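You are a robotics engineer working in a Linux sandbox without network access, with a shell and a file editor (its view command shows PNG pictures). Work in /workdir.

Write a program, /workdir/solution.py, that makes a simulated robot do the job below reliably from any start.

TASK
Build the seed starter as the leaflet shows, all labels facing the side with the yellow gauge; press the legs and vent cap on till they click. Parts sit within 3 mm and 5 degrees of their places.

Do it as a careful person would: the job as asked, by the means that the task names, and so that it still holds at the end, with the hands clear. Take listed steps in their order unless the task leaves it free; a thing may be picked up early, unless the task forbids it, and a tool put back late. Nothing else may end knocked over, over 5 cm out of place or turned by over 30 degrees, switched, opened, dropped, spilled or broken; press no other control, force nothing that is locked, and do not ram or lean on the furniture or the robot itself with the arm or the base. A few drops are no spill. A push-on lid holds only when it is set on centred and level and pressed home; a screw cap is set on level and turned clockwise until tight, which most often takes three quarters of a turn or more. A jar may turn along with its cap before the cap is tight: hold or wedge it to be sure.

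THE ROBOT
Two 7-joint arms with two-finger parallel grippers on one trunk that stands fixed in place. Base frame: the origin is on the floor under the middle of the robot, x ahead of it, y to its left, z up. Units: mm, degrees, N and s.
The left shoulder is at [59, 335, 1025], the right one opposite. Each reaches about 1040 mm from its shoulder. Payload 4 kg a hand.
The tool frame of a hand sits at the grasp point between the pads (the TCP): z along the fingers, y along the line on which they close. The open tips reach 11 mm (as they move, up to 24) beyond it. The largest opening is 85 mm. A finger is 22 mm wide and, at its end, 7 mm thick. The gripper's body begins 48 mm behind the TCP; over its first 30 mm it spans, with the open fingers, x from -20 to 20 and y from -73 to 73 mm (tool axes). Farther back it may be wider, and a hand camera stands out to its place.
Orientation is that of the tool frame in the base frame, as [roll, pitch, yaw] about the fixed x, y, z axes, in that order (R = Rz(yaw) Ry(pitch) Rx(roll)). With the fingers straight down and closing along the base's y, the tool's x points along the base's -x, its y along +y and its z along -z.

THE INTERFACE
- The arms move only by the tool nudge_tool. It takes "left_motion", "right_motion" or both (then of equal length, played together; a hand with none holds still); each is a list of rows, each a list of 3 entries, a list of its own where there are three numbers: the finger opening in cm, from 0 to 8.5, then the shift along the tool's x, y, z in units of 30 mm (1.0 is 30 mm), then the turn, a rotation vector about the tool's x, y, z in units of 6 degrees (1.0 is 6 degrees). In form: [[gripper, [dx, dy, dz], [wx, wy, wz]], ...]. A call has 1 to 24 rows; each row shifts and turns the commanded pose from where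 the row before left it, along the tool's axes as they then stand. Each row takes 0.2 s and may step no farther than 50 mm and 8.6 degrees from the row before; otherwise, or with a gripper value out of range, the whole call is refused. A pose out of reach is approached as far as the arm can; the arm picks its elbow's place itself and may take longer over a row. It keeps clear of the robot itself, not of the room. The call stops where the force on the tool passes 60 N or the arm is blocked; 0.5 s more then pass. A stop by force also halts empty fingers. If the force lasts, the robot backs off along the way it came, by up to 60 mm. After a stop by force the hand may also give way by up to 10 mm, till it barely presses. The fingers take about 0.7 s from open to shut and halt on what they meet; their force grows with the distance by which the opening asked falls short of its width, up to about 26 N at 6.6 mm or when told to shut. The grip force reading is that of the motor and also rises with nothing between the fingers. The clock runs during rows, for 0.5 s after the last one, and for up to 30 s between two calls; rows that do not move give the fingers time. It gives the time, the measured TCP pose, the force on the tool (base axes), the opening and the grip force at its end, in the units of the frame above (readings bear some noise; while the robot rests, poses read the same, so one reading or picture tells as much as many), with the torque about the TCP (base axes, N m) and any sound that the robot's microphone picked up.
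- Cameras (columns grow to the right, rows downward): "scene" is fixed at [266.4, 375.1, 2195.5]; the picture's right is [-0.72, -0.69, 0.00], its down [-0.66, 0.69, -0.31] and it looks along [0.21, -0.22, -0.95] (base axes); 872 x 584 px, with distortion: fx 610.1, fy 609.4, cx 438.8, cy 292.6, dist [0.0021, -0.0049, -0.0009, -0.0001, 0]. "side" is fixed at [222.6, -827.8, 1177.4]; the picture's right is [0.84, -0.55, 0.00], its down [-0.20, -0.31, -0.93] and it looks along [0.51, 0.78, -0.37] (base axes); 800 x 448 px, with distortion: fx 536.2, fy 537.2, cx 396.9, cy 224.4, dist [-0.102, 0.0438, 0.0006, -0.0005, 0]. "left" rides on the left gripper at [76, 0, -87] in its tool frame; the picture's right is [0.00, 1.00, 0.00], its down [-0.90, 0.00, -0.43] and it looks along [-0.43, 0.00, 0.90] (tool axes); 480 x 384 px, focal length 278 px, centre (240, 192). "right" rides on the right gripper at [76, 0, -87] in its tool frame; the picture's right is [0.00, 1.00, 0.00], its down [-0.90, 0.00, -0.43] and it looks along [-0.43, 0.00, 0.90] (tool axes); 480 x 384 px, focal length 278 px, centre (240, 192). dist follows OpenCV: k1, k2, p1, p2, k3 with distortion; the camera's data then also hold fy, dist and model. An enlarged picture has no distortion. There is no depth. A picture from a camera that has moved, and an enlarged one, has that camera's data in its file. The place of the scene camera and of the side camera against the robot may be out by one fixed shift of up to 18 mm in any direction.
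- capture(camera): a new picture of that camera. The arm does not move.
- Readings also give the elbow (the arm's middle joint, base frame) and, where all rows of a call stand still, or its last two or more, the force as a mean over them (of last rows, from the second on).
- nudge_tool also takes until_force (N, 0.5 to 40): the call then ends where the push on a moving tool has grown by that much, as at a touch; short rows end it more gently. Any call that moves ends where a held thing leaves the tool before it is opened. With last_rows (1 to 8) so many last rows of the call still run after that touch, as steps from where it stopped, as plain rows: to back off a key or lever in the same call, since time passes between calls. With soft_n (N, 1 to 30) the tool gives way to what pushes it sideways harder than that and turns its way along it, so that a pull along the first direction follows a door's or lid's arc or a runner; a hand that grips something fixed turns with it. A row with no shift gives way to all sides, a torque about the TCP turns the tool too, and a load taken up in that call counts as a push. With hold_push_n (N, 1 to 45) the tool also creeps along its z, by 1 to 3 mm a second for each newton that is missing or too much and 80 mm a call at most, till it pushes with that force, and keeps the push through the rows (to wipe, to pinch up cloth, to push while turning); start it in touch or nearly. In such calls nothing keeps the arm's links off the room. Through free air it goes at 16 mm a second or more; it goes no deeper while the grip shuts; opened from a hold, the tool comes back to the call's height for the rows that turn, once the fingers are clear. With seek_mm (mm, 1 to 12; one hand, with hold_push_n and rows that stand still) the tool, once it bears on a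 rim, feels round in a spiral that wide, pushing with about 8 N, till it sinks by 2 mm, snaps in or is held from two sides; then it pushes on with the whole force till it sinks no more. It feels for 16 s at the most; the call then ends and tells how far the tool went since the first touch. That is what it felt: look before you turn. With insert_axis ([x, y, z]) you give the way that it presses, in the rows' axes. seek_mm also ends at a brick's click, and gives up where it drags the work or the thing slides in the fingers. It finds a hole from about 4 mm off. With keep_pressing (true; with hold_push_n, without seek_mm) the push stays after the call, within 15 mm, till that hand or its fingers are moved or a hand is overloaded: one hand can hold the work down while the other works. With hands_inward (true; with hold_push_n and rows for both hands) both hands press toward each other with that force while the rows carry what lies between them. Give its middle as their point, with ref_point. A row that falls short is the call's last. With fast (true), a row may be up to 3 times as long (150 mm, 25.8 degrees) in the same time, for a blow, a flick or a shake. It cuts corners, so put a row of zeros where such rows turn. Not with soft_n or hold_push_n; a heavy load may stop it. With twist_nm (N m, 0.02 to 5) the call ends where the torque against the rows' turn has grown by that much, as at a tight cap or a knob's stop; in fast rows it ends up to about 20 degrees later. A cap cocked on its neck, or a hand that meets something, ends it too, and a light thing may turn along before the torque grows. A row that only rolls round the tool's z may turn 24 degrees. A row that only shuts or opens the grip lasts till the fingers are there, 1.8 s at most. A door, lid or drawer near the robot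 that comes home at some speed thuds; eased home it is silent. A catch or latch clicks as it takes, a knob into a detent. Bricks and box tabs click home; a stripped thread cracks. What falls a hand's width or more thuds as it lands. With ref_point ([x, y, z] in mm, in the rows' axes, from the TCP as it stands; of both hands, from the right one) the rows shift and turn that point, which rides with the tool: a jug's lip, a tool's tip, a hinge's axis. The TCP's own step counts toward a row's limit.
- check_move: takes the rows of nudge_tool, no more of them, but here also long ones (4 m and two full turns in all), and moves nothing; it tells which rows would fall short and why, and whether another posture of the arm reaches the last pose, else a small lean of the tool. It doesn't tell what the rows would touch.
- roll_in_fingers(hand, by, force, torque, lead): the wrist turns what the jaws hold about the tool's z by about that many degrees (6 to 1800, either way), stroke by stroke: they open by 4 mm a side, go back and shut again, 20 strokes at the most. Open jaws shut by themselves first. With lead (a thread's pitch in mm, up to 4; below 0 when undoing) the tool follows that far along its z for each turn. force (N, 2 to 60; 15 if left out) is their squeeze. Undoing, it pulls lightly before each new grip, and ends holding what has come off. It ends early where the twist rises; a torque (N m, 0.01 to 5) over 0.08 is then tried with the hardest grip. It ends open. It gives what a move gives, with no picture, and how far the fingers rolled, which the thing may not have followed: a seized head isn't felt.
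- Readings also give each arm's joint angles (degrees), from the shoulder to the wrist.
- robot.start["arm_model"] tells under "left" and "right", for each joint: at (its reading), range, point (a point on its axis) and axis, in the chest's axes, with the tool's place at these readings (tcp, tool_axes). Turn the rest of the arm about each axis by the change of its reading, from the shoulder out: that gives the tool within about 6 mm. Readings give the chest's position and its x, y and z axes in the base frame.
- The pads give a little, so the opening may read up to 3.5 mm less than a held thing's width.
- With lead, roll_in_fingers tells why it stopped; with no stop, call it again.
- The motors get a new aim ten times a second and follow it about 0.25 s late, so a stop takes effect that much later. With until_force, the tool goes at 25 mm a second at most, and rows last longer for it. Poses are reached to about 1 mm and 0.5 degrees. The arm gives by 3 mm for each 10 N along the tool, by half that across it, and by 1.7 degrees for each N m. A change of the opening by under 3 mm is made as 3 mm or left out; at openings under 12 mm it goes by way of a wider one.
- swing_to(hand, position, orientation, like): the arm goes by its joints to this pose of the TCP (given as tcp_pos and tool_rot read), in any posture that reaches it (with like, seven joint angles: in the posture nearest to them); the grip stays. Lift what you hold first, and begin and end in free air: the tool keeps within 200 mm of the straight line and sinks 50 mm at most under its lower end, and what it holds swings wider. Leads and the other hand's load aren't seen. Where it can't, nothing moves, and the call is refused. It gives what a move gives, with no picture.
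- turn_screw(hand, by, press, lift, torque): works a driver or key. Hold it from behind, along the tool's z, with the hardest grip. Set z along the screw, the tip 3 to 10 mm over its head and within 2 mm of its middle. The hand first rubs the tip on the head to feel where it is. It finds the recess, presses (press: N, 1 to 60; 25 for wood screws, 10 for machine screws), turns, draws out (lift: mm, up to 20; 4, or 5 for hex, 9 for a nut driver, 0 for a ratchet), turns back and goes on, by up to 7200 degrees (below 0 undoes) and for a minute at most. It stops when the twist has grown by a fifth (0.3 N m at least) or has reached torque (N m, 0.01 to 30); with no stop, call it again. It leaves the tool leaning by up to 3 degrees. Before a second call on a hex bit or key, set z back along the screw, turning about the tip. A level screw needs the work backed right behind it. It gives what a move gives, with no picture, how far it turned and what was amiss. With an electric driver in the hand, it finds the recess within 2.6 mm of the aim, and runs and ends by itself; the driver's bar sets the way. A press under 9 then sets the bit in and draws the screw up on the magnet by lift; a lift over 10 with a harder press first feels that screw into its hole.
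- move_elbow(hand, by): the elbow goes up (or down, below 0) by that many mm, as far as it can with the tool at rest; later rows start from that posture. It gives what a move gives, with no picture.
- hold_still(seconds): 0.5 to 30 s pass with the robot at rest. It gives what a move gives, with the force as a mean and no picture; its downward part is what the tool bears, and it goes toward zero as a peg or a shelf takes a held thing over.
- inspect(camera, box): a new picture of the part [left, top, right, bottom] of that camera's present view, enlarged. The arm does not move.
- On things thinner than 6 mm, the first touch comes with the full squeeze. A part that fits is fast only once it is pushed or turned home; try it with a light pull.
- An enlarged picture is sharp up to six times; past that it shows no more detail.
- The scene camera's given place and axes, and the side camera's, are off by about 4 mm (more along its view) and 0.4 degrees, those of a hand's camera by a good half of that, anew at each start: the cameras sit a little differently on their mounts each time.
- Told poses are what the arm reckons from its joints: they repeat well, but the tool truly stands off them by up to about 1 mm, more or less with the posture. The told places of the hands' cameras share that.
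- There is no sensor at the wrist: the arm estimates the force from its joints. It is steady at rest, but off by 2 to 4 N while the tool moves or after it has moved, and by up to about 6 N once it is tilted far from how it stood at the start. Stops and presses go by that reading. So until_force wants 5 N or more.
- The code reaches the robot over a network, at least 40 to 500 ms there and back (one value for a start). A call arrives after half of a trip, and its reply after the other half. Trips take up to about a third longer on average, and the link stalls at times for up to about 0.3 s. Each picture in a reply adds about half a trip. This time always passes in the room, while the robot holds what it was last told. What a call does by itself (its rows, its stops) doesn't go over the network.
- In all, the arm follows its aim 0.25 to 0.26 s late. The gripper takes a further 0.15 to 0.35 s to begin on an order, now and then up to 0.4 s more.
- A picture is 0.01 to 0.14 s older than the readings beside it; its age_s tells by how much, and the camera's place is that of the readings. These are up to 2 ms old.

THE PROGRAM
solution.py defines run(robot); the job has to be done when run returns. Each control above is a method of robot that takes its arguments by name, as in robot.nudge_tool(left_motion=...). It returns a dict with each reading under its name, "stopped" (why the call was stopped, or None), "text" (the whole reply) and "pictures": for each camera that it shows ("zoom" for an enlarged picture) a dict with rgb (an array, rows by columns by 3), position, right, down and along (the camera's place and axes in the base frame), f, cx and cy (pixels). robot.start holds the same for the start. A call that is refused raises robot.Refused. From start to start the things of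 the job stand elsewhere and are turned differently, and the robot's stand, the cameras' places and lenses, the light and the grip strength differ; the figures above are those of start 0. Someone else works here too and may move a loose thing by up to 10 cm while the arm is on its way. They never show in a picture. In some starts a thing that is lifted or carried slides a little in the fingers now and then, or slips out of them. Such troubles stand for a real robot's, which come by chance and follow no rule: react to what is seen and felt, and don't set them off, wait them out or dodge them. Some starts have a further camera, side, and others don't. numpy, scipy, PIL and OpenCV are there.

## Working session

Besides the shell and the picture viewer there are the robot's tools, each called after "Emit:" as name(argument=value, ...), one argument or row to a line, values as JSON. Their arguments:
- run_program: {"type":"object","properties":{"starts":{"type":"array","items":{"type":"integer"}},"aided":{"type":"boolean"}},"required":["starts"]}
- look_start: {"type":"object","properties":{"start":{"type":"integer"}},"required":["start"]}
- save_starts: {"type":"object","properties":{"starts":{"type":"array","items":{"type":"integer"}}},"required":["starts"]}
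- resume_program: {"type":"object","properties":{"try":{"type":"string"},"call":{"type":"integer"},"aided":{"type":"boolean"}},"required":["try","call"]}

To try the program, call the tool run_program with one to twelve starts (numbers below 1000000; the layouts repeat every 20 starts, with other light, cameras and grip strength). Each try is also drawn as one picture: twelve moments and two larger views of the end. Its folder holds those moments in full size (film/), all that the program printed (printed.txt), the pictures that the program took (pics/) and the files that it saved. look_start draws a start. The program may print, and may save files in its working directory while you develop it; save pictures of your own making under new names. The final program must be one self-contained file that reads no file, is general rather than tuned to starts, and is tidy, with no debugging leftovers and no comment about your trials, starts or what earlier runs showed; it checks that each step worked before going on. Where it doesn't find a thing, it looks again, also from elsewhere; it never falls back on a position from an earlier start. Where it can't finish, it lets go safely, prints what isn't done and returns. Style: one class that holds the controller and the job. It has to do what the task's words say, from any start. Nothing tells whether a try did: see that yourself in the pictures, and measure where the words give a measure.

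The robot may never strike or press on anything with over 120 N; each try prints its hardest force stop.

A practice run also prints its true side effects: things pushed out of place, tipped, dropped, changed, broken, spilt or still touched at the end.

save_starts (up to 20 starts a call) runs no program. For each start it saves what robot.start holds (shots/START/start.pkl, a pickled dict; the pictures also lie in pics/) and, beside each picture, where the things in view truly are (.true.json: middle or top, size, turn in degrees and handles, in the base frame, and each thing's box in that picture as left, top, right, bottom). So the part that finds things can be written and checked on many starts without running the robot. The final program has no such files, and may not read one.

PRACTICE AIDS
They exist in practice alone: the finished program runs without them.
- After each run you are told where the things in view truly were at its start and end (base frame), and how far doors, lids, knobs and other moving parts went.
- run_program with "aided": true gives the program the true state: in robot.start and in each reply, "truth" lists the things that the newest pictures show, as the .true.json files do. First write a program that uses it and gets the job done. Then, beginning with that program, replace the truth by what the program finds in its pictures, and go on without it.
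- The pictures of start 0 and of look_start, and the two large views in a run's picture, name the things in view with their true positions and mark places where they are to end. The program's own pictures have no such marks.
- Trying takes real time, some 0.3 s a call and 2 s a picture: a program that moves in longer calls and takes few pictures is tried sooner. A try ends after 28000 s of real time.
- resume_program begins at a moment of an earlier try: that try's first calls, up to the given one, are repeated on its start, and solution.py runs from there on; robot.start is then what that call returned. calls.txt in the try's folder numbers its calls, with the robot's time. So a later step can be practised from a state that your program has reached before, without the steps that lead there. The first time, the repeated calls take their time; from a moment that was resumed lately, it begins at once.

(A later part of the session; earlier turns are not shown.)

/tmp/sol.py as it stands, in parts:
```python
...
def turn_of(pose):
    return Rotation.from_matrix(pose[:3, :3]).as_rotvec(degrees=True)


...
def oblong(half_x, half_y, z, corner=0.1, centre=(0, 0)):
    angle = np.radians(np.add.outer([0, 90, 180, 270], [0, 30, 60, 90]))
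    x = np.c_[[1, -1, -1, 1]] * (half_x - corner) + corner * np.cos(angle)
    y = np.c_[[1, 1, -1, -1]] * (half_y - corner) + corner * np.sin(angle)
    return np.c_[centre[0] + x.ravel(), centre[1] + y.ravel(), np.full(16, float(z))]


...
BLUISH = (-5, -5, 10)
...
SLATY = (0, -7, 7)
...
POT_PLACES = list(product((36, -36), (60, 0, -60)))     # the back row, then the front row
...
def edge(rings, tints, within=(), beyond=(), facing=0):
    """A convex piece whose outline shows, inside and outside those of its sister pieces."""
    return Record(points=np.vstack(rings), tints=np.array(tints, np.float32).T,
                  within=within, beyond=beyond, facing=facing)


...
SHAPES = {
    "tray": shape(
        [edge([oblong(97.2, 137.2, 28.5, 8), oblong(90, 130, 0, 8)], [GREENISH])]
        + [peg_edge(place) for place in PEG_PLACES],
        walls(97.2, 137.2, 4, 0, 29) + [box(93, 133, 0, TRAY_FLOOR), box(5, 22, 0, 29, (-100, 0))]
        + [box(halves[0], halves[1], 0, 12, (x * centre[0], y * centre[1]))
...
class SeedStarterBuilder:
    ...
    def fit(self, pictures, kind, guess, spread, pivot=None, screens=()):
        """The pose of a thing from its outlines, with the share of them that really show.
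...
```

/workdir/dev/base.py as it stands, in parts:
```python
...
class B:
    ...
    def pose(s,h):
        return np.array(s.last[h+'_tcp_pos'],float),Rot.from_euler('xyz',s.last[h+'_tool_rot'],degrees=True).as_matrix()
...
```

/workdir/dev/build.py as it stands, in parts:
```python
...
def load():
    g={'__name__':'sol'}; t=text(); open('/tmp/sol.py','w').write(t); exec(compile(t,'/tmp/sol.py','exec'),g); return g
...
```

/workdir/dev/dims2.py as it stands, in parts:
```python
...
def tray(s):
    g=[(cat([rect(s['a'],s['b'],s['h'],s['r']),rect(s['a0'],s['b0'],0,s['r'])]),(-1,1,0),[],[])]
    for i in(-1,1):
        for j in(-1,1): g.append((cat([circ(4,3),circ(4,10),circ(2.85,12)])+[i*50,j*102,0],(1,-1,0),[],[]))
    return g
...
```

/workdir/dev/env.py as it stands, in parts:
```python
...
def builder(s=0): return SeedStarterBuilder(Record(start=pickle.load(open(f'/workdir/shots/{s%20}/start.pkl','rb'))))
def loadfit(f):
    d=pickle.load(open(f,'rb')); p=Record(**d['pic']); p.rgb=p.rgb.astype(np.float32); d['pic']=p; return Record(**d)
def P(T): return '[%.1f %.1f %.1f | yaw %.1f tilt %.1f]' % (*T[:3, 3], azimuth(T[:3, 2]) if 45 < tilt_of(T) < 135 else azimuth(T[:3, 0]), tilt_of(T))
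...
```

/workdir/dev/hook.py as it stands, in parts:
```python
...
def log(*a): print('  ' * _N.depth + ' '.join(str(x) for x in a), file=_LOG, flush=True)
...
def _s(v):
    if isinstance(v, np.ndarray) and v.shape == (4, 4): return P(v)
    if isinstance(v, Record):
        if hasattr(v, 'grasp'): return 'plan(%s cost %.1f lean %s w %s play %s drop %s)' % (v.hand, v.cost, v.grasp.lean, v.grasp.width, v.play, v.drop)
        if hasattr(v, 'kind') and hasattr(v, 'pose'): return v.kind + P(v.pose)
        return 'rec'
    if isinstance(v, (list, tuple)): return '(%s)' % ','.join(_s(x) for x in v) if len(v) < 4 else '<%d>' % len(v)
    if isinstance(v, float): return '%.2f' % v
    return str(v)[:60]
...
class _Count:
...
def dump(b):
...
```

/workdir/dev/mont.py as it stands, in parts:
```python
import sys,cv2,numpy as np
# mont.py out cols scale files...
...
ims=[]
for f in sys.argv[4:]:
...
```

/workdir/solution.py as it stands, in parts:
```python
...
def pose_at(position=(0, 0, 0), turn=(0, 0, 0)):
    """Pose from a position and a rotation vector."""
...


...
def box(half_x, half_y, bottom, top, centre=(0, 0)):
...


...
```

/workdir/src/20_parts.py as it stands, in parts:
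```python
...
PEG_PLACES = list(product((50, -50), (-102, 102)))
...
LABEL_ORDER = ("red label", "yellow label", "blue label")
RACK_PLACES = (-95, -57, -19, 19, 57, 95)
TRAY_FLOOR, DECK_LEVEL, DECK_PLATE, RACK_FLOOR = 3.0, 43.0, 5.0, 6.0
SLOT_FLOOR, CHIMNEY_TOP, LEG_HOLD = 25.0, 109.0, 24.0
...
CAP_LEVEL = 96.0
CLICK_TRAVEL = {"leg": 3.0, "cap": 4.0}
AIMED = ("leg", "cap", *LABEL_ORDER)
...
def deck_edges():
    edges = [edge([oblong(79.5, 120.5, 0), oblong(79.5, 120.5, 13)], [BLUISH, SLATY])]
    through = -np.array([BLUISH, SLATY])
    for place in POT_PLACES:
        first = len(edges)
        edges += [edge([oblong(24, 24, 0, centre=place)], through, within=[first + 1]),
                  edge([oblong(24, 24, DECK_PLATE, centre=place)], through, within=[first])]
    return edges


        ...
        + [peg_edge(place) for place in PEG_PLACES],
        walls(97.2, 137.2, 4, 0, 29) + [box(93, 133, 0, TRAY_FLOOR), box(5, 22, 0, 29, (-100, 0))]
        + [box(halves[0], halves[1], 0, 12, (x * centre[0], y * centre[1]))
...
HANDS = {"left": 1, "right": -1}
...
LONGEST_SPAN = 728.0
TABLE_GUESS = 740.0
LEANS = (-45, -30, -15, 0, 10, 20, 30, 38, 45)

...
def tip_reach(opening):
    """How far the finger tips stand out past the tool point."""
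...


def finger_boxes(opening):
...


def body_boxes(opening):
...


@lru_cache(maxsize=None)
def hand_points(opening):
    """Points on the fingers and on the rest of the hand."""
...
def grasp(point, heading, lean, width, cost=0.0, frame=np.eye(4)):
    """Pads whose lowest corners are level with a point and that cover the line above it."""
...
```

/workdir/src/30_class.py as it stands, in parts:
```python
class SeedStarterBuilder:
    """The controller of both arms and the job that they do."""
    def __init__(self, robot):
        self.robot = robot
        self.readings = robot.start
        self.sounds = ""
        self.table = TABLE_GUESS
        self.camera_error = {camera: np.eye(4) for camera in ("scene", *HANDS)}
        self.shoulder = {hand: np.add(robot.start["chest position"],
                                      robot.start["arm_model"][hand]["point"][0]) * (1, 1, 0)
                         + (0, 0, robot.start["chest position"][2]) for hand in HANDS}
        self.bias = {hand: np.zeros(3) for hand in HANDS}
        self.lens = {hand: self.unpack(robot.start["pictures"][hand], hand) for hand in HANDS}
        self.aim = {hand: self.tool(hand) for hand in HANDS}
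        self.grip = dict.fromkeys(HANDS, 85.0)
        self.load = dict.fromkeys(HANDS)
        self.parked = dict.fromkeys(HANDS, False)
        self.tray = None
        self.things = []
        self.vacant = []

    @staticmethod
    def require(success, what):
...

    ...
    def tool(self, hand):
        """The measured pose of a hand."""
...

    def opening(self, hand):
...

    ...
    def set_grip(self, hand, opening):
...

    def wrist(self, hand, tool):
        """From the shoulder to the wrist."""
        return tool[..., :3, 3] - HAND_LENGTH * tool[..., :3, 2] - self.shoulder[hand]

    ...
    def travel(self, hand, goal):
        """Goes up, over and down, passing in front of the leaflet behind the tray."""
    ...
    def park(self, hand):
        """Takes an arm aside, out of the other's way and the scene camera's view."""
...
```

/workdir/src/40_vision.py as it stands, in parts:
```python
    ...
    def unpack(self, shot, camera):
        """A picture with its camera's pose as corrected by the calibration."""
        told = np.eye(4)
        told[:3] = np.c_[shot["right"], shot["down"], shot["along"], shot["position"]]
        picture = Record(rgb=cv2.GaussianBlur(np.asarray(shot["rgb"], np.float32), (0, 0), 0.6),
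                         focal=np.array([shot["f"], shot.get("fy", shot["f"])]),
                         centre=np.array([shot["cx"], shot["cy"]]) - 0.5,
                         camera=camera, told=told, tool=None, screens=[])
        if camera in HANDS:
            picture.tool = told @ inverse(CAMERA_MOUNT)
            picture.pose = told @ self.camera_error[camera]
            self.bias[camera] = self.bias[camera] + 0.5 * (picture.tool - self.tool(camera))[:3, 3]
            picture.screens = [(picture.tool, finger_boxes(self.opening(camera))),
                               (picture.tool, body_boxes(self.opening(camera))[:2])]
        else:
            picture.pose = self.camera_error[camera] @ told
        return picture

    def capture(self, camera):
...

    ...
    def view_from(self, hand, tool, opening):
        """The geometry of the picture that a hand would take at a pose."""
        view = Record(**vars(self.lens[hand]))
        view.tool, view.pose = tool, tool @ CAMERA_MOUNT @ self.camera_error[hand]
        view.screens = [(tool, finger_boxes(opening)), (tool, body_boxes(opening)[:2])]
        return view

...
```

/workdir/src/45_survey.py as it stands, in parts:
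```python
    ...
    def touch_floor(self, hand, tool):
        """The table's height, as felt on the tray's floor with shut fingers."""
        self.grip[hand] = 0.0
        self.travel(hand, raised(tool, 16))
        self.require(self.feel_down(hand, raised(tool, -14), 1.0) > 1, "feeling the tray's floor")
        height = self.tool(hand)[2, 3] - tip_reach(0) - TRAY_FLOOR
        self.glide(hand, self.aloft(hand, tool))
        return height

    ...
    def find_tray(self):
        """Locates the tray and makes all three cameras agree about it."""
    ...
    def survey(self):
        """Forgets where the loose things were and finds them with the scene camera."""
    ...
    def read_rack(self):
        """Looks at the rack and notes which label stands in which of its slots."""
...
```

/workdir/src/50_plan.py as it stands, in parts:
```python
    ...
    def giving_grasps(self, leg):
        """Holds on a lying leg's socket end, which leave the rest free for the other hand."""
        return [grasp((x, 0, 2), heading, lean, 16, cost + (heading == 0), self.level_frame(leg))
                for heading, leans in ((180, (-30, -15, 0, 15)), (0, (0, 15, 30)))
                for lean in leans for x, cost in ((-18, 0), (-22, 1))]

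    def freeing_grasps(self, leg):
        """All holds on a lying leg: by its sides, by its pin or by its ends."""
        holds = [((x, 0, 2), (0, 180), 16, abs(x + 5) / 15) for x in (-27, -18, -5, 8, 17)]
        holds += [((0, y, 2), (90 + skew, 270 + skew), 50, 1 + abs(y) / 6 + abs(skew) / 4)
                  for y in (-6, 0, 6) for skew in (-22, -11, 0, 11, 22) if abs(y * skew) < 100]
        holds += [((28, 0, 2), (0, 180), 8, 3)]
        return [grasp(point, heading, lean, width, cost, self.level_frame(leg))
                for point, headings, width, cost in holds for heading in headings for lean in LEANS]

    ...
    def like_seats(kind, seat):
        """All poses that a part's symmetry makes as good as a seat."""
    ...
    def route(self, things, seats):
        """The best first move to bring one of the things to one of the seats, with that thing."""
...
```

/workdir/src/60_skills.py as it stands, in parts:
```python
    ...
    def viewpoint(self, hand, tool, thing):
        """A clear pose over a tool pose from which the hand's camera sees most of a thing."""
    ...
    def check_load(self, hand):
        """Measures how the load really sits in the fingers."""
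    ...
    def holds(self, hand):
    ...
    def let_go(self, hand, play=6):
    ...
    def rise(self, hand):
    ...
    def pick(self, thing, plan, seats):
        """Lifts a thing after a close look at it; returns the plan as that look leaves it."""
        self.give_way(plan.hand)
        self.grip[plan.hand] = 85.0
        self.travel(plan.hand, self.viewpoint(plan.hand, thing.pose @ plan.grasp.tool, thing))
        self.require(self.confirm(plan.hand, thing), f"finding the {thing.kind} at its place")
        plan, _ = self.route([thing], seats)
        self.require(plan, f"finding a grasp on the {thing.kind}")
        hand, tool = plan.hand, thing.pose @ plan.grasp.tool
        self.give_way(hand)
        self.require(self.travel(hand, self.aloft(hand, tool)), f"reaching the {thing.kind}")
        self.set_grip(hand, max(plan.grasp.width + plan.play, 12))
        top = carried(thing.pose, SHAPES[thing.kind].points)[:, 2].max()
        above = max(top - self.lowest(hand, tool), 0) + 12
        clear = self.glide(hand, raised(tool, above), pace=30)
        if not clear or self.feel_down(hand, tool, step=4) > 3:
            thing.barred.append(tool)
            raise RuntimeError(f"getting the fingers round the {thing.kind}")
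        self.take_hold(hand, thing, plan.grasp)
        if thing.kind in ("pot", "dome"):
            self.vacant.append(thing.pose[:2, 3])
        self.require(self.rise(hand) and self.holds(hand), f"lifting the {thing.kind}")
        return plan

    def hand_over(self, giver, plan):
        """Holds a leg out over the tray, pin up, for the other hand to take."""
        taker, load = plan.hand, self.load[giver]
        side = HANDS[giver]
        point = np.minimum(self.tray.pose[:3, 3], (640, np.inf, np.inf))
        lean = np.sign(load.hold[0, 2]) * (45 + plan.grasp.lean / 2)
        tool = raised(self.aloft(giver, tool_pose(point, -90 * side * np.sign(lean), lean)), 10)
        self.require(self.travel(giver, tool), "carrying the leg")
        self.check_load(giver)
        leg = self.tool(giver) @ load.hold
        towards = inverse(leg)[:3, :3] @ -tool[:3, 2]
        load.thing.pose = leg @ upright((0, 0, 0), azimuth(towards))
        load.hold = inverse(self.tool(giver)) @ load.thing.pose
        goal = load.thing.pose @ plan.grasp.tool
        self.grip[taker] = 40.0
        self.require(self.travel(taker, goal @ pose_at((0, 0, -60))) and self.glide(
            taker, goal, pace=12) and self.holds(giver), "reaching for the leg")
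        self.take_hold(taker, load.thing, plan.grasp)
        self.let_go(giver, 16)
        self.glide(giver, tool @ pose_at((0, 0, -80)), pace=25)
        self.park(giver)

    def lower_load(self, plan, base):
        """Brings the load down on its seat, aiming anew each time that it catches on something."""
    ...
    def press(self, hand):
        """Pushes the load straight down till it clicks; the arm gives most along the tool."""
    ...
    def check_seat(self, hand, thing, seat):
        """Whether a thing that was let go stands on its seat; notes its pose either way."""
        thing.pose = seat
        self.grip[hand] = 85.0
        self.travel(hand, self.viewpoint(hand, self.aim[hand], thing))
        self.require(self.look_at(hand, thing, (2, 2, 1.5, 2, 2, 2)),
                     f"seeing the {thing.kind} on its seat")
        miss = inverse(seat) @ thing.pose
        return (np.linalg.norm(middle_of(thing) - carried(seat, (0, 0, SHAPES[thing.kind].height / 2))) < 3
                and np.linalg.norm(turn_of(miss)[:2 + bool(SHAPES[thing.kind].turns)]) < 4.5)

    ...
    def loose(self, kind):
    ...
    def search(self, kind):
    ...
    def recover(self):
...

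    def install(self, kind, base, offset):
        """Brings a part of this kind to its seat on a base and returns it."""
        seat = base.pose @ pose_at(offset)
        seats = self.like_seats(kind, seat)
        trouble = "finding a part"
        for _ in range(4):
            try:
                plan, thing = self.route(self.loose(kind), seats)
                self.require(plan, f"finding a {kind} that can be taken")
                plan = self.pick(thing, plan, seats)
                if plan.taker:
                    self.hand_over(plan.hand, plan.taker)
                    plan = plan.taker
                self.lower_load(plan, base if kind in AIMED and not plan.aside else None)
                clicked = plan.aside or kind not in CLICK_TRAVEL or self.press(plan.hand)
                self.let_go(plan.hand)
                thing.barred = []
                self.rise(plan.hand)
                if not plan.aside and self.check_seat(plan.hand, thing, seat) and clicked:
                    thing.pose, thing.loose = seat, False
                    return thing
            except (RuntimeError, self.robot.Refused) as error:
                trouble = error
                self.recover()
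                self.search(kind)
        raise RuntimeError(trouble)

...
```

View /tmp/leaf.jpg

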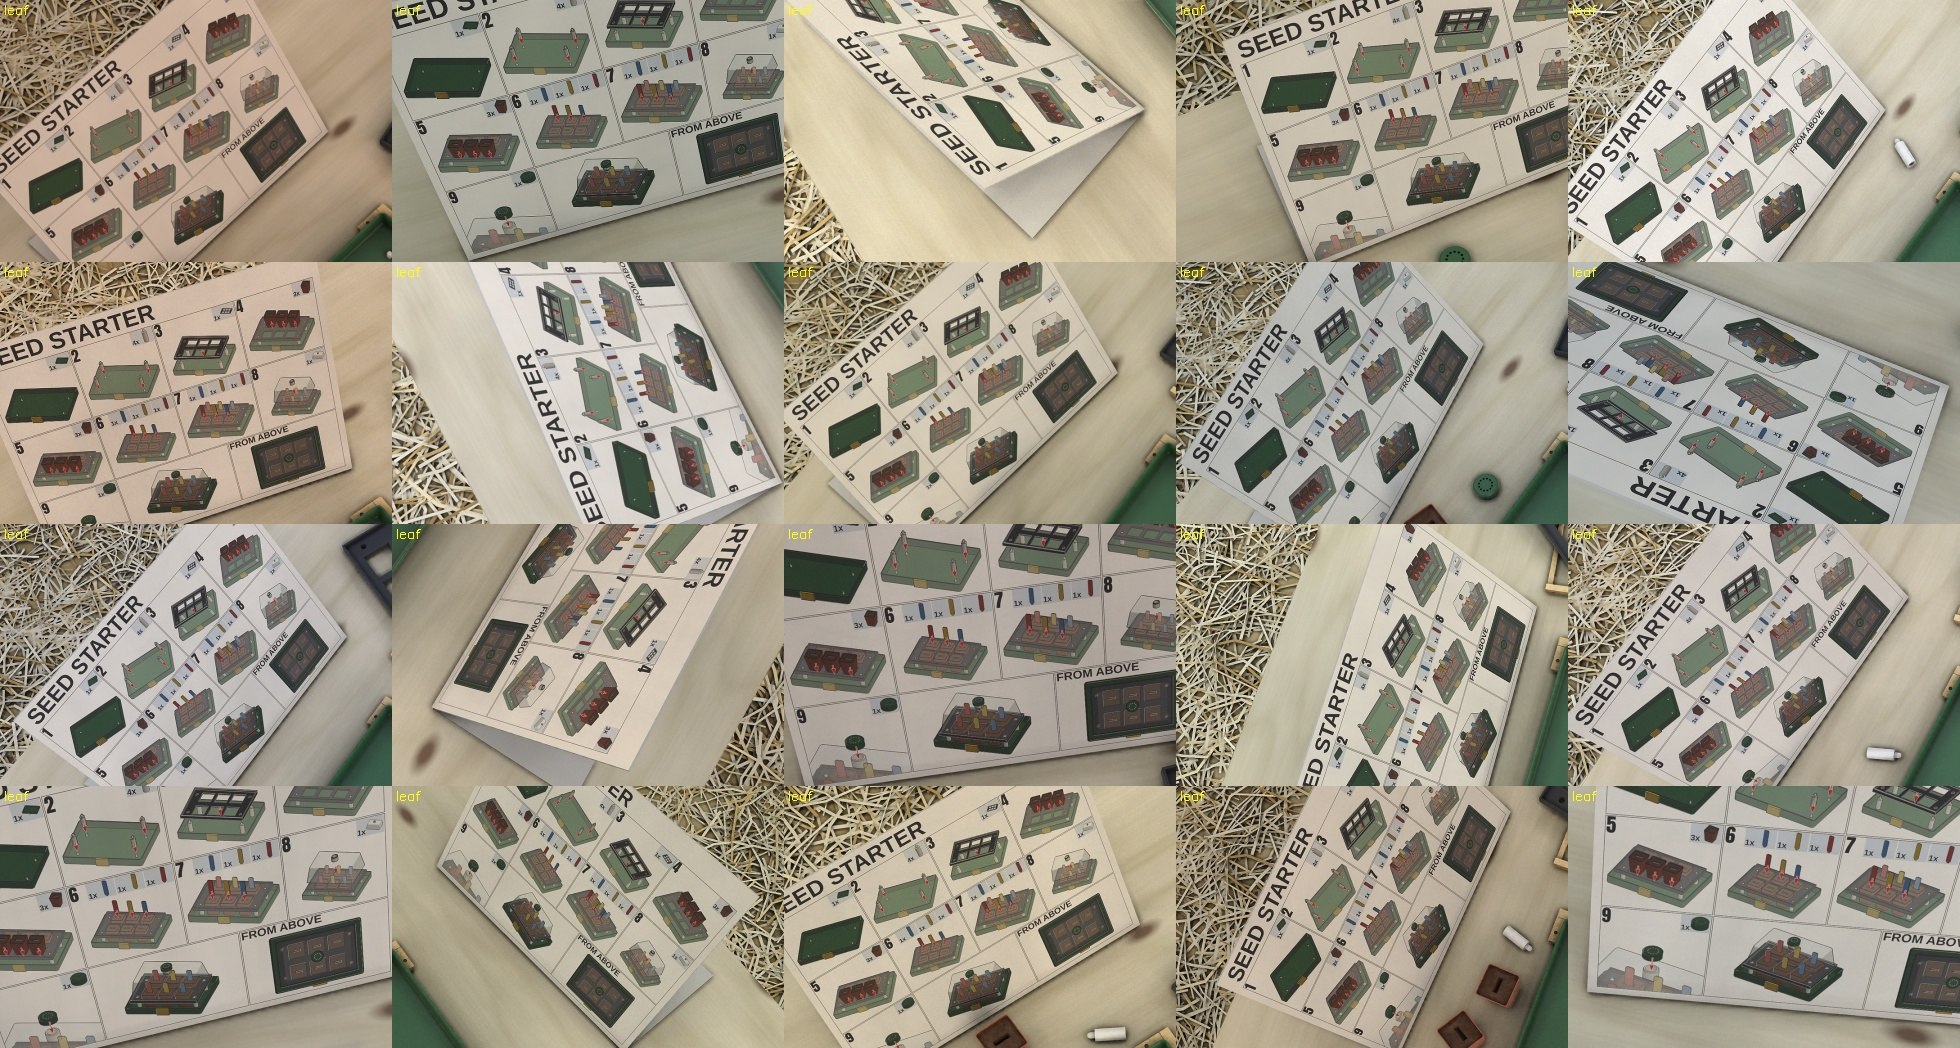

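```bash
cd /workdir; sed -n 161,178p runs/012_start6/log.txt; cat > /tmp/t.py <<'E'
exec(open('/workdir/dev/env.py').read())
b=builder(6)
def mk(plate,rim,hx,hy,bot=0):
    edges=[edge([oblong(hx,hy,bot),oblong(hx,hy,rim)],[BLUISH,SLATY])]
    through=-np.array([BLUISH,SLATY])
    for place in POT_PLACES:
        first=len(edges)
        edges+=[edge([oblong(24,24,bot,centre=place)],through,within=[first+1]),edge([oblong(24,24,plate,centre=place)],through,within=[first])]
    return edges
import glob
fs=[f for f in sorted(glob.glob('runs/012_start6/f0*.pkl')) if loadfit(f).kind=='deck']
for v in [(5,13,79.5,120.5),(5,11,79.2,120),(7,13,79.2,120),(6,12,79.2,120),(6,13,78.5,119.5),(4,10,79.2,120),(4,13,78,119)]:
    SHAPES['deck'].edges=mk(*v)
    print(v)
    for f in fs:
        d=loadfit(f); p,s=b.fit([d.pic],'deck',d.pose,(3,3,3,3,3,2),None,d.screens)
        print('  ',f[-8:],'%.2f'%s,P(p),turn_of(p)[:2])
E
python /tmp/t.py
```

```text
> install deck tray[614.3 70.4 739.0 | yaw 0.2 tilt 0.0] (0,0,43.00) @185 t=416
  > pick deck[691.8 -237.7 748.5 | yaw -1.8 tilt 3.1] plan(right cost 0.1 lean 10 w 24 play 16 drop 0) ([614.3 70.4 782.0 | yaw 0.2 tilt 0.0],[614.3 70.4 782.0 | yaw -179.8 tilt 0.0]) @185 t=416
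    f064 deck 0.77 [691.6 -242.0 752.3 | yaw 0.1 tilt 0.8] d [ 0.1 -4.1  3.9] [-1.6  2.5  1.8]
    > feel_down right [691.4 -243.7 771.3 | yaw 90.1 tilt 170.6] @193 t=435
    < feel_down 0.16
      miss before [-0.34  0.18] after [0.46 0.28] rot [-0.06  0.   -0.23] F [ 0.9 -2.1 -0.4] w 40.3
      held w 23.2 F [ 1.  -2.4 -0.4]
  < pick plan(right cost 0.1 lean 10 w 24 play 16 drop 0)
  > lower_load plan(right cost 0.1 lean 10 w 24 play 16 drop 0) None @196 t=440
    > check_load right @197 t=443
      f065 deck 0.79 [614.9 70.9 878.6 | yaw 0.5 tilt 0.4] d [ 0.8 -0.1  1.3] [ 0.1 -0.5  0.3]
    > feel_down right [614.2 68.0 795.0 | yaw 89.9 tilt 170.5] 1.20 @199 t=445
    < feel_down 6.69
      miss before [ 0.11 -0.43] after [0.51 0.47] rot [-0.23 -0.16 -0.03] F [ 1.2 -1.4 -0.2] w 23.2
  > check_seat right deck[614.9 70.9 783.7 | yaw 0.1 tilt 0.3] [614.3 70.4 782.0 | yaw 0.2 tilt 0.0] @202 t=452
    f066 deck 0.78 [615.0 70.2 784.5 | yaw 0.1 tilt 2.1] d [0.6 0.  2.5] [-2.1 -0.  -0.1]
  < check_seat True
< install deck[614.3 70.4 782.0 | yaw 0.2 tilt 0.0]
(5, 13, 79.5, 120.5)
   f040.pkl 1.00 [692.1 -237.7 750.1 | yaw -1.9 tilt 3.5] [ 1.83 -2.93]
   f064.pkl 0.77 [691.6 -242.0 752.4 | yaw 0.1 tilt 0.8] [-0.75 -0.33]
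   f065.pkl 0.81 [615.0 70.9 878.6 | yaw 0.5 tilt 0.4] [0.36 0.16]
   f066.pkl 0.78 [614.9 70.3 784.7 | yaw 0.1 tilt 2.2] [-2.22 -0.05]
(5, 11, 79.2, 120)
   f040.pkl 1.00 [692.3 -238.1 752.1 | yaw -2.2 tilt 4.5] [ 2.99 -3.35]
   f064.pkl 0.86 [691.5 -241.7 753.5 | yaw 0.1 tilt 0.2] [ 0.04 -0.15]
   f065.pkl 0.86 [615.0 70.9 878.7 | yaw 0.5 tilt 0.4] [0.39 0.1 ]
   f066.pkl 0.89 [614.9 70.4 785.9 | yaw 0.1 tilt 1.2] [-1.16  0.09]
(7, 13, 79.2, 120)
   f040.pkl 0.96 [691.5 -237.7 746.3 | yaw -1.7 tilt 2.4] [ 0.47 -2.32]
   f064.pkl 0.86 [691.6 -241.8 752.1 | yaw 0.0 tilt 0.3] [ 0.03 -0.27]
   f065.pkl 0.61 [615.3 71.2 878.7 | yaw 0.8 tilt 0.9] [-0.39  0.76]
   f066.pkl 0.80 [614.9 70.4 785.3 | yaw 0.1 tilt 2.0] [-1.99 -0.03]
(6, 12, 79.2, 120)
   f040.pkl 1.00 [691.8 -237.9 749.1 | yaw -1.9 tilt 3.2] [ 1.58 -2.77]
   f064.pkl 0.87 [691.5 -241.7 752.8 | yaw 0.1 tilt 0.2] [ 0.01 -0.18]
   f065.pkl 0.79 [615.0 71.1 878.6 | yaw 0.6 tilt 0.2] [0.14 0.09]
   f066.pkl 0.85 [614.9 70.4 785.6 | yaw 0.1 tilt 1.6] [-1.58  0.02]
(6, 13, 78.5, 119.5)
   f040.pkl 1.00 [691.9 -238.2 750.2 | yaw -2.0 tilt 3.8] [ 2.23 -3.1 ]
   f064.pkl 0.88 [691.5 -241.7 753.1 | yaw 0.1 tilt 0.3] [ 0.17 -0.25]
   f065.pkl 0.79 [615.0 71.1 878.6 | yaw 0.6 tilt 0.2] [0.16 0.14]
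   f066.pkl 0.88 [614.9 70.4 785.8 | yaw 0.1 tilt 1.4] [-1.36  0.07]
(4, 10, 79.2, 120)
   f040.pkl 1.00 [692.5 -237.9 754.2 | yaw -2.3 tilt 5.5] [ 4.03 -3.79]
   f064.pkl 0.88 [691.5 -241.7 754.2 | yaw 0.2 tilt 0.2] [-0.01 -0.18]
   f065.pkl 0.86 [615.0 70.8 878.8 | yaw 0.5 tilt 0.4] [0.38 0.1 ]
   f066.pkl 0.88 [614.9 70.5 786.3 | yaw 0.1 tilt 0.8] [-0.79  0.14]
(4, 13, 78, 119)
   f040.pkl 0.93 [693.1 -238.8 757.4 | yaw -2.8 tilt 7.5] [ 5.77 -4.76]
   f064.pkl 0.88 [691.4 -241.7 754.2 | yaw 0.2 tilt 0.5] [ 0.42 -0.31]
   f065.pkl 0.92 [615.0 70.8 878.6 | yaw 0.5 tilt 0.5] [0.47 0.13]
   f066.pkl 0.87 [614.9 70.5 786.3 | yaw 0.1 tilt 0.8] [-0.81  0.17]
```

```bash
cd /workdir; cat > /tmp/t.py <<'E'
exec(open('/workdir/dev/env.py').read())
b=builder(6)
def mk(w0,w1,rim,hx,hy,bot=0,w=24):
    edges=[edge([oblong(hx,hy,bot),oblong(hx,hy,rim)],[BLUISH,SLATY])]
    through=-np.array([BLUISH,SLATY])
    for place in POT_PLACES:
        first=len(edges)
        edges+=[edge([oblong(w,w,w0,centre=place)],through,within=[first+1]),edge([oblong(w,w,w1,centre=place)],through,within=[first])]
    return edges
import glob
fs=[f for f in sorted(glob.glob('runs/012_start6/f0*.pkl')) if loadfit(f).kind=='deck'][1:]
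for v in [(2,6,12,79.2,120),(0,3,12,78.5,119.5),(0,3,12,78,119),(0,4,12,78,119),(0,2,12,78,119),(0,3,12,77.5,118.5),(1,4,12,78.5,119.5),(2,5,12,79,120),(0,3,10,79,120),(0,2.5,13,77.5,118.5)]:
    SHAPES['deck'].edges=mk(*v)
    print(v)
    for f in fs:
        d=loadfit(f); p,s=b.fit([d.pic],'deck',d.pose,(3,3,3,3,3,2),None,d.screens)
        print('  ',f[-8:],'%.2f'%s,P(p),turn_of(p)[:2])
E
python /tmp/t.py; python dev/mont.py /tmp/m.jpg 3 1.3 runs/012_start6/f06[456].jpg
```

```text
(2, 6, 12, 79.2, 120)
   f064.pkl 0.88 [691.5 -241.7 752.2 | yaw 0.2 tilt 0.2] [-0.   -0.18]
   f065.pkl 0.86 [615.0 70.8 876.8 | yaw 0.5 tilt 0.4] [0.37 0.1 ]
   f066.pkl 0.88 [614.9 70.4 784.3 | yaw 0.1 tilt 0.8] [-0.8   0.14]
(0, 3, 12, 78.5, 119.5)
   f064.pkl 0.88 [691.5 -241.9 754.1 | yaw 0.1 tilt 0.5] [ 0.44 -0.17]
   f065.pkl 0.97 [615.0 70.6 878.7 | yaw 0.5 tilt 0.5] [0.51 0.19]
   f066.pkl 0.91 [614.9 70.4 786.1 | yaw 0.1 tilt 0.9] [-0.85  0.16]
(0, 3, 12, 78, 119)
   f064.pkl 0.87 [691.4 -241.7 754.7 | yaw 0.2 tilt 0.5] [ 0.45 -0.29]
   f065.pkl 0.96 [615.0 70.6 878.9 | yaw 0.5 tilt 0.5] [0.43 0.14]
   f066.pkl 0.88 [614.9 70.5 786.8 | yaw 0.1 tilt 0.6] [-0.55  0.23]
(0, 4, 12, 78, 119)
   f064.pkl 0.86 [691.4 -241.6 754.5 | yaw 0.2 tilt 0.4] [ 0.3  -0.33]
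   f065.pkl 0.91 [615.0 70.8 878.9 | yaw 0.5 tilt 0.3] [0.34 0.1 ]
   f066.pkl 0.88 [614.9 70.5 786.8 | yaw 0.1 tilt 0.6] [-0.6   0.21]
(0, 2, 12, 78, 119)
   f064.pkl 0.89 [691.4 -241.8 754.9 | yaw 0.2 tilt 0.6] [ 0.58 -0.19]
   f065.pkl 0.97 [615.1 70.5 879.0 | yaw 0.5 tilt 0.6] [0.52 0.25]
   f066.pkl 0.91 [614.9 70.5 786.8 | yaw 0.1 tilt 0.6] [-0.49  0.27]
(0, 3, 12, 77.5, 118.5)
   f064.pkl 0.88 [691.4 -241.6 755.1 | yaw 0.2 tilt 0.5] [ 0.45 -0.32]
   f065.pkl 0.90 [615.0 70.6 878.8 | yaw 0.5 tilt 0.5] [0.46 0.15]
   f066.pkl 0.88 [614.9 70.7 787.6 | yaw 0.1 tilt 0.5] [-0.39  0.29]
(1, 4, 12, 78.5, 119.5)
   f064.pkl 0.88 [691.4 -241.8 753.6 | yaw 0.2 tilt 0.4] [ 0.31 -0.19]
   f065.pkl 0.93 [615.0 70.7 877.9 | yaw 0.5 tilt 0.4] [0.43 0.13]
   f066.pkl 0.88 [614.9 70.4 785.6 | yaw 0.1 tilt 0.6] [-0.62  0.19]
(2, 5, 12, 79, 120)
   f064.pkl 0.89 [691.5 -241.8 752.4 | yaw 0.2 tilt 0.2] [ 0.15 -0.1 ]
   f065.pkl 0.90 [615.0 70.7 876.8 | yaw 0.5 tilt 0.5] [0.46 0.14]
   f066.pkl 0.90 [614.9 70.4 784.4 | yaw 0.1 tilt 0.7] [-0.7   0.16]
(0, 3, 10, 79, 120)
   f064.pkl 0.89 [691.5 -241.8 754.4 | yaw 0.1 tilt 0.2] [ 0.14 -0.1 ]
   f065.pkl 0.90 [615.0 70.6 878.8 | yaw 0.5 tilt 0.5] [0.47 0.14]
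   f066.pkl 0.90 [614.9 70.4 786.4 | yaw 0.1 tilt 0.7] [-0.69  0.16]
(0, 2.5, 13, 77.5, 118.5)
   f064.pkl 0.88 [691.4 -241.8 754.9 | yaw 0.2 tilt 0.7] [ 0.61 -0.36]
   f065.pkl 0.97 [615.1 70.5 878.8 | yaw 0.5 tilt 0.6] [0.54 0.23]
   f066.pkl 0.89 [614.9 70.6 787.0 | yaw 0.1 tilt 0.6] [-0.47  0.31]
```

View /tmp/m.jpg

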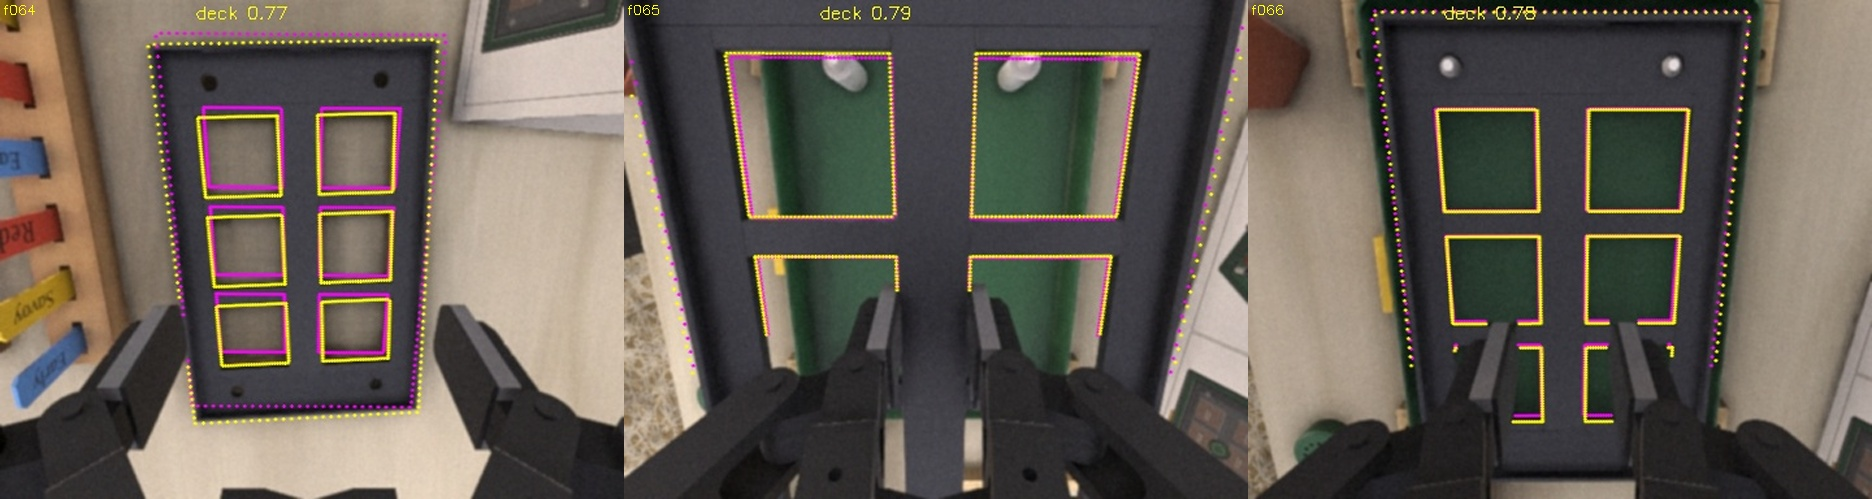

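```bash
cd /workdir; python - <<'E'
import re
def sub(f,a,b,n=1):
    t=open(f).read(); assert t.count(a)>=1,(f,a); open(f,'w').write(t.replace(a,b) if n==0 else t.replace(a,b,n))
f='src/20_parts.py'
sub(f,"TRAY_FLOOR, DECK_LEVEL, DECK_PLATE, RACK_FLOOR = 3.0, 43.0, 5.0, 6.0","TRAY_FLOOR, DECK_LEVEL, DECK_PLATE, RACK_FLOOR = 4.0, 44.0, 5.0, 6.0")
sub(f,'CLICK_TRAVEL = {"leg": 3.0, "cap": 4.0}','CLICK_TRAVEL = {"leg": 1.5, "cap": 4.0}')
sub(f,"edges = [edge([oblong(79.5, 120.5, 0), oblong(79.5, 120.5, 13)], [BLUISH, SLATY])]","edges = [edge([oblong(79, 120, 0), oblong(79, 120, 12)], [BLUISH, SLATY])]")
sub(f,"""edge([oblong(24, 24, 0, centre=place)], through, within=[first + 1]),
                  edge([oblong(24, 24, DECK_PLATE, centre=place)], through, within=[first])]""",
"""edge([oblong(24, 24, 2, centre=place)], through, within=[first + 1]),
                  edge([oblong(24, 24, 4.5, centre=place)], through, within=[first])]""")
sub(f,"[box(93, 133, 0, TRAY_FLOOR), ","[box(93, 133, 0, 2.5), ")
sub(f,"""@lru_cache(maxsize=None)
def hand_points""","""def hand_screens(tool, opening):
    \"\"\"The parts of a hand that show in its own camera.\"\"\"
    palm = body_boxes(opening)[:2]
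    palm[0, 5] = -48
    return [(tool, finger_boxes(opening)), (tool, palm)]


@lru_cache(maxsize=None)
def hand_points""")
f='src/40_vision.py'
sub(f,"""picture.screens = [(picture.tool, finger_boxes(self.opening(camera))),
                               (picture.tool, body_boxes(self.opening(camera))[:2])]""","picture.screens = hand_screens(picture.tool, self.opening(camera))")
sub(f,"view.screens = [(tool, finger_boxes(opening)), (tool, body_boxes(opening)[:2])]","view.screens = hand_screens(tool, opening)")
f='src/45_survey.py'
sub(f,"height = self.tool(hand)[2, 3] - tip_reach(0) - TRAY_FLOOR","height = self.tool(hand)[2, 3] - tip_reach(0) - TRAY_FLOOR + PAD_GIVE")
sub('src/20_parts.py',"TABLE_GUESS = 740.0","TABLE_GUESS = 740.0\nPAD_GIVE = 2.0")
f='src/50_plan.py'
sub(f,"grasp((x, 0, 2), heading, lean, 16, cost","grasp((x, 0, 1), heading, lean, 16, cost")
sub(f,"((x, 0, 2), (0, 180), 16","((x, 0, 1), (0, 180), 16")
sub(f,"((0, y, 2), (90 + skew","((0, y, 1), (90 + skew")
sub(f,"((28, 0, 2), (0, 180), 8, 3)","((28, 0, 1), (0, 180), 8, 3)")
f='src/60_skills.py'
sub(f,"""        self.check_load(giver)
        leg =""","""        leg =""")
sub(f,"""        self.require(self.travel(giver, tool), "carrying the leg")""","""        self.require(self.travel(giver, tool) and self.holds(giver), "carrying the leg")""")
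t=open(f).read()
i=t.index("    def install(self"); 
t=t[:i]+'''    def install(self, step):
        """Brings a part to the seat of a step."""
        kind, seat = step.kind, step.seat
        seats = self.like_seats(kind, seat)
        trouble = "finding a part"
        for _ in range(5):
            try:
                plan, thing = self.route(self.loose(kind), seats)
                self.require(plan, f"finding a {kind} that can be taken")
                plan = self.pick(thing, plan, seats)
                if plan.taker:
                    self.hand_over(plan.hand, plan.taker)
                    plan = plan.taker
                self.lower_load(plan, step.base.thing if step.base and not plan.aside else None)
                clicked = plan.aside or kind not in CLICK_TRAVEL or self.press(plan.hand)
                self.let_go(plan.hand)
                thing.barred = []
                self.rise(plan.hand)
                if not plan.aside and self.check_seat(plan.hand, thing, seat) and clicked:
                    thing.pose, thing.loose, step.thing = seat, False, thing
                    return
            except (RuntimeError, self.robot.Refused) as error:
                trouble = error
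                self.recover()
                self.search(kind)
        raise RuntimeError(trouble)

    def leaflet(self):
        """The steps in their order: a part, its seat, and the step that it is aimed at."""
        def step(kind, place, level, base=None):
            return Record(kind=kind, seat=self.tray.pose @ pose_at((*place, level)), base=base,
                          thing=None)
        pegs = [step("peg", place, 0) for place in PEG_PLACES]
        for peg in pegs:
            peg.thing = Record(kind="peg", pose=peg.seat, loose=False)
            self.things.append(peg.thing)
        pots = [step("pot", place, TRAY_FLOOR) for place in POT_PLACES]
        dome = step("dome", (0, 0), DECK_LEVEL + DECK_PLATE)
        return [*(step("leg", place, TRAY_FLOOR, peg) for place, peg in zip(PEG_PLACES, pegs)),
                step("deck", (0, 0), DECK_LEVEL), *pots,
                *(step(kind, place, TRAY_FLOOR + SLOT_FLOOR, pot)
                  for kind, place, pot in zip(2 * LABEL_ORDER, POT_PLACES, pots)),
                dome, step("cap", (0, 0), DECK_LEVEL + DECK_PLATE + CAP_LEVEL, dome)]

    def prepare(self):
        self.find_tray()
        self.survey()
        self.read_rack()
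        self.steps = self.leaflet()

    def assemble(self):
        for step in self.steps:
            if not step.thing:
                self.install(step)
        for hand in HANDS:
            self.park(hand)

    def build(self):
        self.prepare()
        self.assemble()


def run(robot):
    SeedStarterBuilder(robot).build()
'''
t=t.replace("""        self.grip[hand] = 85.0
        self.travel(hand, self.viewpoint(hand, self.aim[hand], thing))""","""        self.set_grip(hand, 85)
        self.travel(hand, self.viewpoint(hand, self.aim[hand], thing))""")
t=t.replace("""        self.grip[plan.hand] = 85.0
        self.travel(plan.hand, self.viewpoint""","""        self.open_wide(plan.hand)
        self.travel(plan.hand, self.viewpoint""").replace("self.set_grip(hand, 85)","self.open_wide(hand)")
open(f,'w').write(t)
sub('src/30_class.py',"""    def wrist(self, hand, tool):""","""    def open_wide(self, hand):
        if self.opening(hand) < 80:
            self.set_grip(hand, 85)

    def wrist(self, hand, tool):""")
sub('src/30_class.py',"        self.vacant = []\n","        self.vacant = []\n        self.steps = []\n")
sub('dev/hook.py',"        if hasattr(v, 'kind') and hasattr(v, 'pose')","        if hasattr(v, 'kind') and hasattr(v, 'seat'): return v.kind + P(v.seat)\n        if hasattr(v, 'kind') and hasattr(v, 'pose')")
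E
cat > dev/mkresume.py <<'E'
# mkresume.py try call [extra.py]: solution.py that goes on from the state saved at that call
import sys,base64,pickle,subprocess,zlib
tr,call=sys.argv[1],sys.argv[2]
blob=base64.b64encode(zlib.compress(open(f'/workdir/runs/{tr}/state{call}.pkl','rb').read())).decode()
extra=open(sys.argv[3]).read() if len(sys.argv)>3 else 'def _go(b): b.assemble()\n'
open('/tmp/res.py','w').write(f'''
import base64, zlib
_STATE = pickle.loads(zlib.decompress(base64.b64decode("{blob}")))
{extra}
def _run(robot):
    b = object.__new__(_B); vars(b).update(_STATE); b.robot = _Count(robot); _N.calls = {call}
    b.readings = b.robot.hold_still(seconds=0.5)
    for k, v in _DEFAULTS().items():
        if not hasattr(b, k): setattr(b, k, v)
    b.lens = {{hand: b.capture(hand) for hand in HANDS}}
    _go(b)
def _DEFAULTS(): return dict(steps=[])
''')
subprocess.run(['python','/workdir/dev/build.py','/workdir/dev/hook.py','/tmp/res.py'],check=True)
E
cat > /tmp/x.py <<'E'
def _go(b):
    b.table += 1; b.tray.pose[2,3] += 1
    old=[t for t in b.things if not t.loose and t.kind not in ('tray','peg')]
    b.things=[t for t in b.things if t.kind!='peg']
    b.steps=b.leaflet()
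    for s,t in zip(b.steps,old): s.thing=t; t.pose=s.seat; log(s.kind,t.kind)
    b.steps=[s for i,s in enumerate(b.steps) if i not in (10,16)]
    dump(b)
    b.assemble()
E
python - <<'E'
import pickle
st=pickle.load(open('/workdir/runs/012_start6/state328.pkl','rb'))
print([(t.kind,t.pose[:3,3].round()) for t in st['things'] if not t.loose])
E
```

```text
[('tray', array([614.,  70., 739.])), ('deck', array([614.,  70., 782.])), ('leg', array([565., -32., 742.])), ('leg', array([665., -31., 742.])), ('leg', array([564., 172., 742.])), ('leg', array([664., 173., 742.])), ('peg', array([665., -31., 739.])), ('peg', array([664., 173., 739.])), ('peg', array([565., -32., 739.])), ('peg', array([564., 172., 739.])), ('pot', array([650.,  71., 742.])), ('pot', array([650.,  11., 742.])), ('pot', array([650., 131., 742.])), ('pot', array([578., 130., 742.])), ('pot', array([578.,  70., 742.]))]
```

```bash
cd /workdir; cat > /tmp/x.py <<'E'
def _go(b):
    b.table += 1; b.tray.pose[2,3] += 1
    old=[t for t in b.things if not t.loose and t.kind not in ('tray','peg')]
    b.things=[t for t in b.things if t.kind!='peg']
    b.steps=b.leaflet()
    for s in b.steps:
        for t in old:
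            if t.kind==s.kind and np.linalg.norm((t.pose-s.seat)[:3,3])<6: s.thing=t; t.pose=s.seat
    b.steps=[s for i,s in enumerate(b.steps) if i not in (10,16)]
    dump(b)
    b.assemble()
E
python dev/mkresume.py 012_start6 328 /tmp/x.py
```

```text
(no output)
```

Emit:
resume_program(
  try="012_start6",
  call=328,
)

```text
start 6: the program ran to its end; ended at 884 s after 131 calls; force stops 0; side effects: none; picture: runs/013_start6/film.png
truly, at the start (base frame, mm): pot deck middle [692.0, -242.0, 760.0], turned -90.0 degrees; sown pot middle [482.0, 594.0, 770.0], turned 158.0 degrees; sown pot middle [449.0, 463.0, 770.0], turned 79.0 degrees; sown pot middle [437.0, 282.0, 770.0], turned -25.0 degrees; sown pot middle [523.0, 316.0, 770.0], turned -46.0 degrees; sown pot middle [558.0, 470.0, 770.0], turned 107.0 degrees; sown pot middle [451.0, 184.0, 770.0], turned 145.0 degrees; red pot label middle [546.0, -217.0, 786.0], turned -90.0 degrees; yellow pot label middle [546.0, -103.0, 786.0], turned -90.0 degrees; blue pot label middle [546.0, -179.0, 786.0], turned -90.0 degrees; red pot label middle [546.0, -141.0, 786.0], turned -90.0 degrees; yellow pot label middle [546.0, -255.0, 786.0], turned -90.0 degrees; blue pot label middle [547.0, -293.0, 786.0], turned -90.0 degrees; humidity dome middle [762.0, 440.0, 794.0], turned -59.0 degrees; deck leg middle [684.0, -442.0, 748.0], turned 122.0 degrees; deck leg middle [427.0, -152.0, 748.0], turned -98.0 degrees
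truly, at the end (base frame, mm): pot deck middle [616.0, 71.0, 791.0], turned -90.0 degrees; sown pot middle [580.0, 130.0, 774.0], turned 90.0 degrees; sown pot middle [419.0, 430.0, 762.0], turned 57.0 degrees; sown pot middle [652.0, 70.0, 774.0], turned -90.0 degrees; sown pot middle [580.0, 70.0, 774.0], turned -90.0 degrees; sown pot middle [652.0, 130.0, 774.0], turned 90.0 degrees; sown pot middle [651.0, 12.0, 774.0], turned 90.0 degrees; red pot label middle [544.0, -222.0, 790.0], turned -88.0 degrees; yellow pot label middle [652.0, 69.0, 812.0], turned -90.0 degrees; blue pot label middle [543.0, -187.0, 792.0], turned -88.0 degrees; red pot label middle [653.0, 129.0, 812.0], turned -90.0 degrees; yellow pot label middle [545.0, -260.0, 788.0], turned -88.0 degrees; blue pot label middle [650.0, 14.0, 812.0], turned -91.0 degrees; humidity dome middle [762.0, 440.0, 794.0], turned -59.0 degrees; deck leg middle [666.0, -32.0, 769.0], turned -1.0 degrees; deck leg middle [566.0, -32.0, 769.0], turned 31.0 degrees
^^
  File "solution.py", line 1513, in _inst2
    return _inst(self, *a)
  File "solution.py", line 1465, in g
    try: r = f(self, *a, **k)
             ~^^^^^^^^^^^^^^^
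  File "solution.py", line 1403, in install
    raise RuntimeError(trouble)
RuntimeError: finding a blue label that can be taken
```

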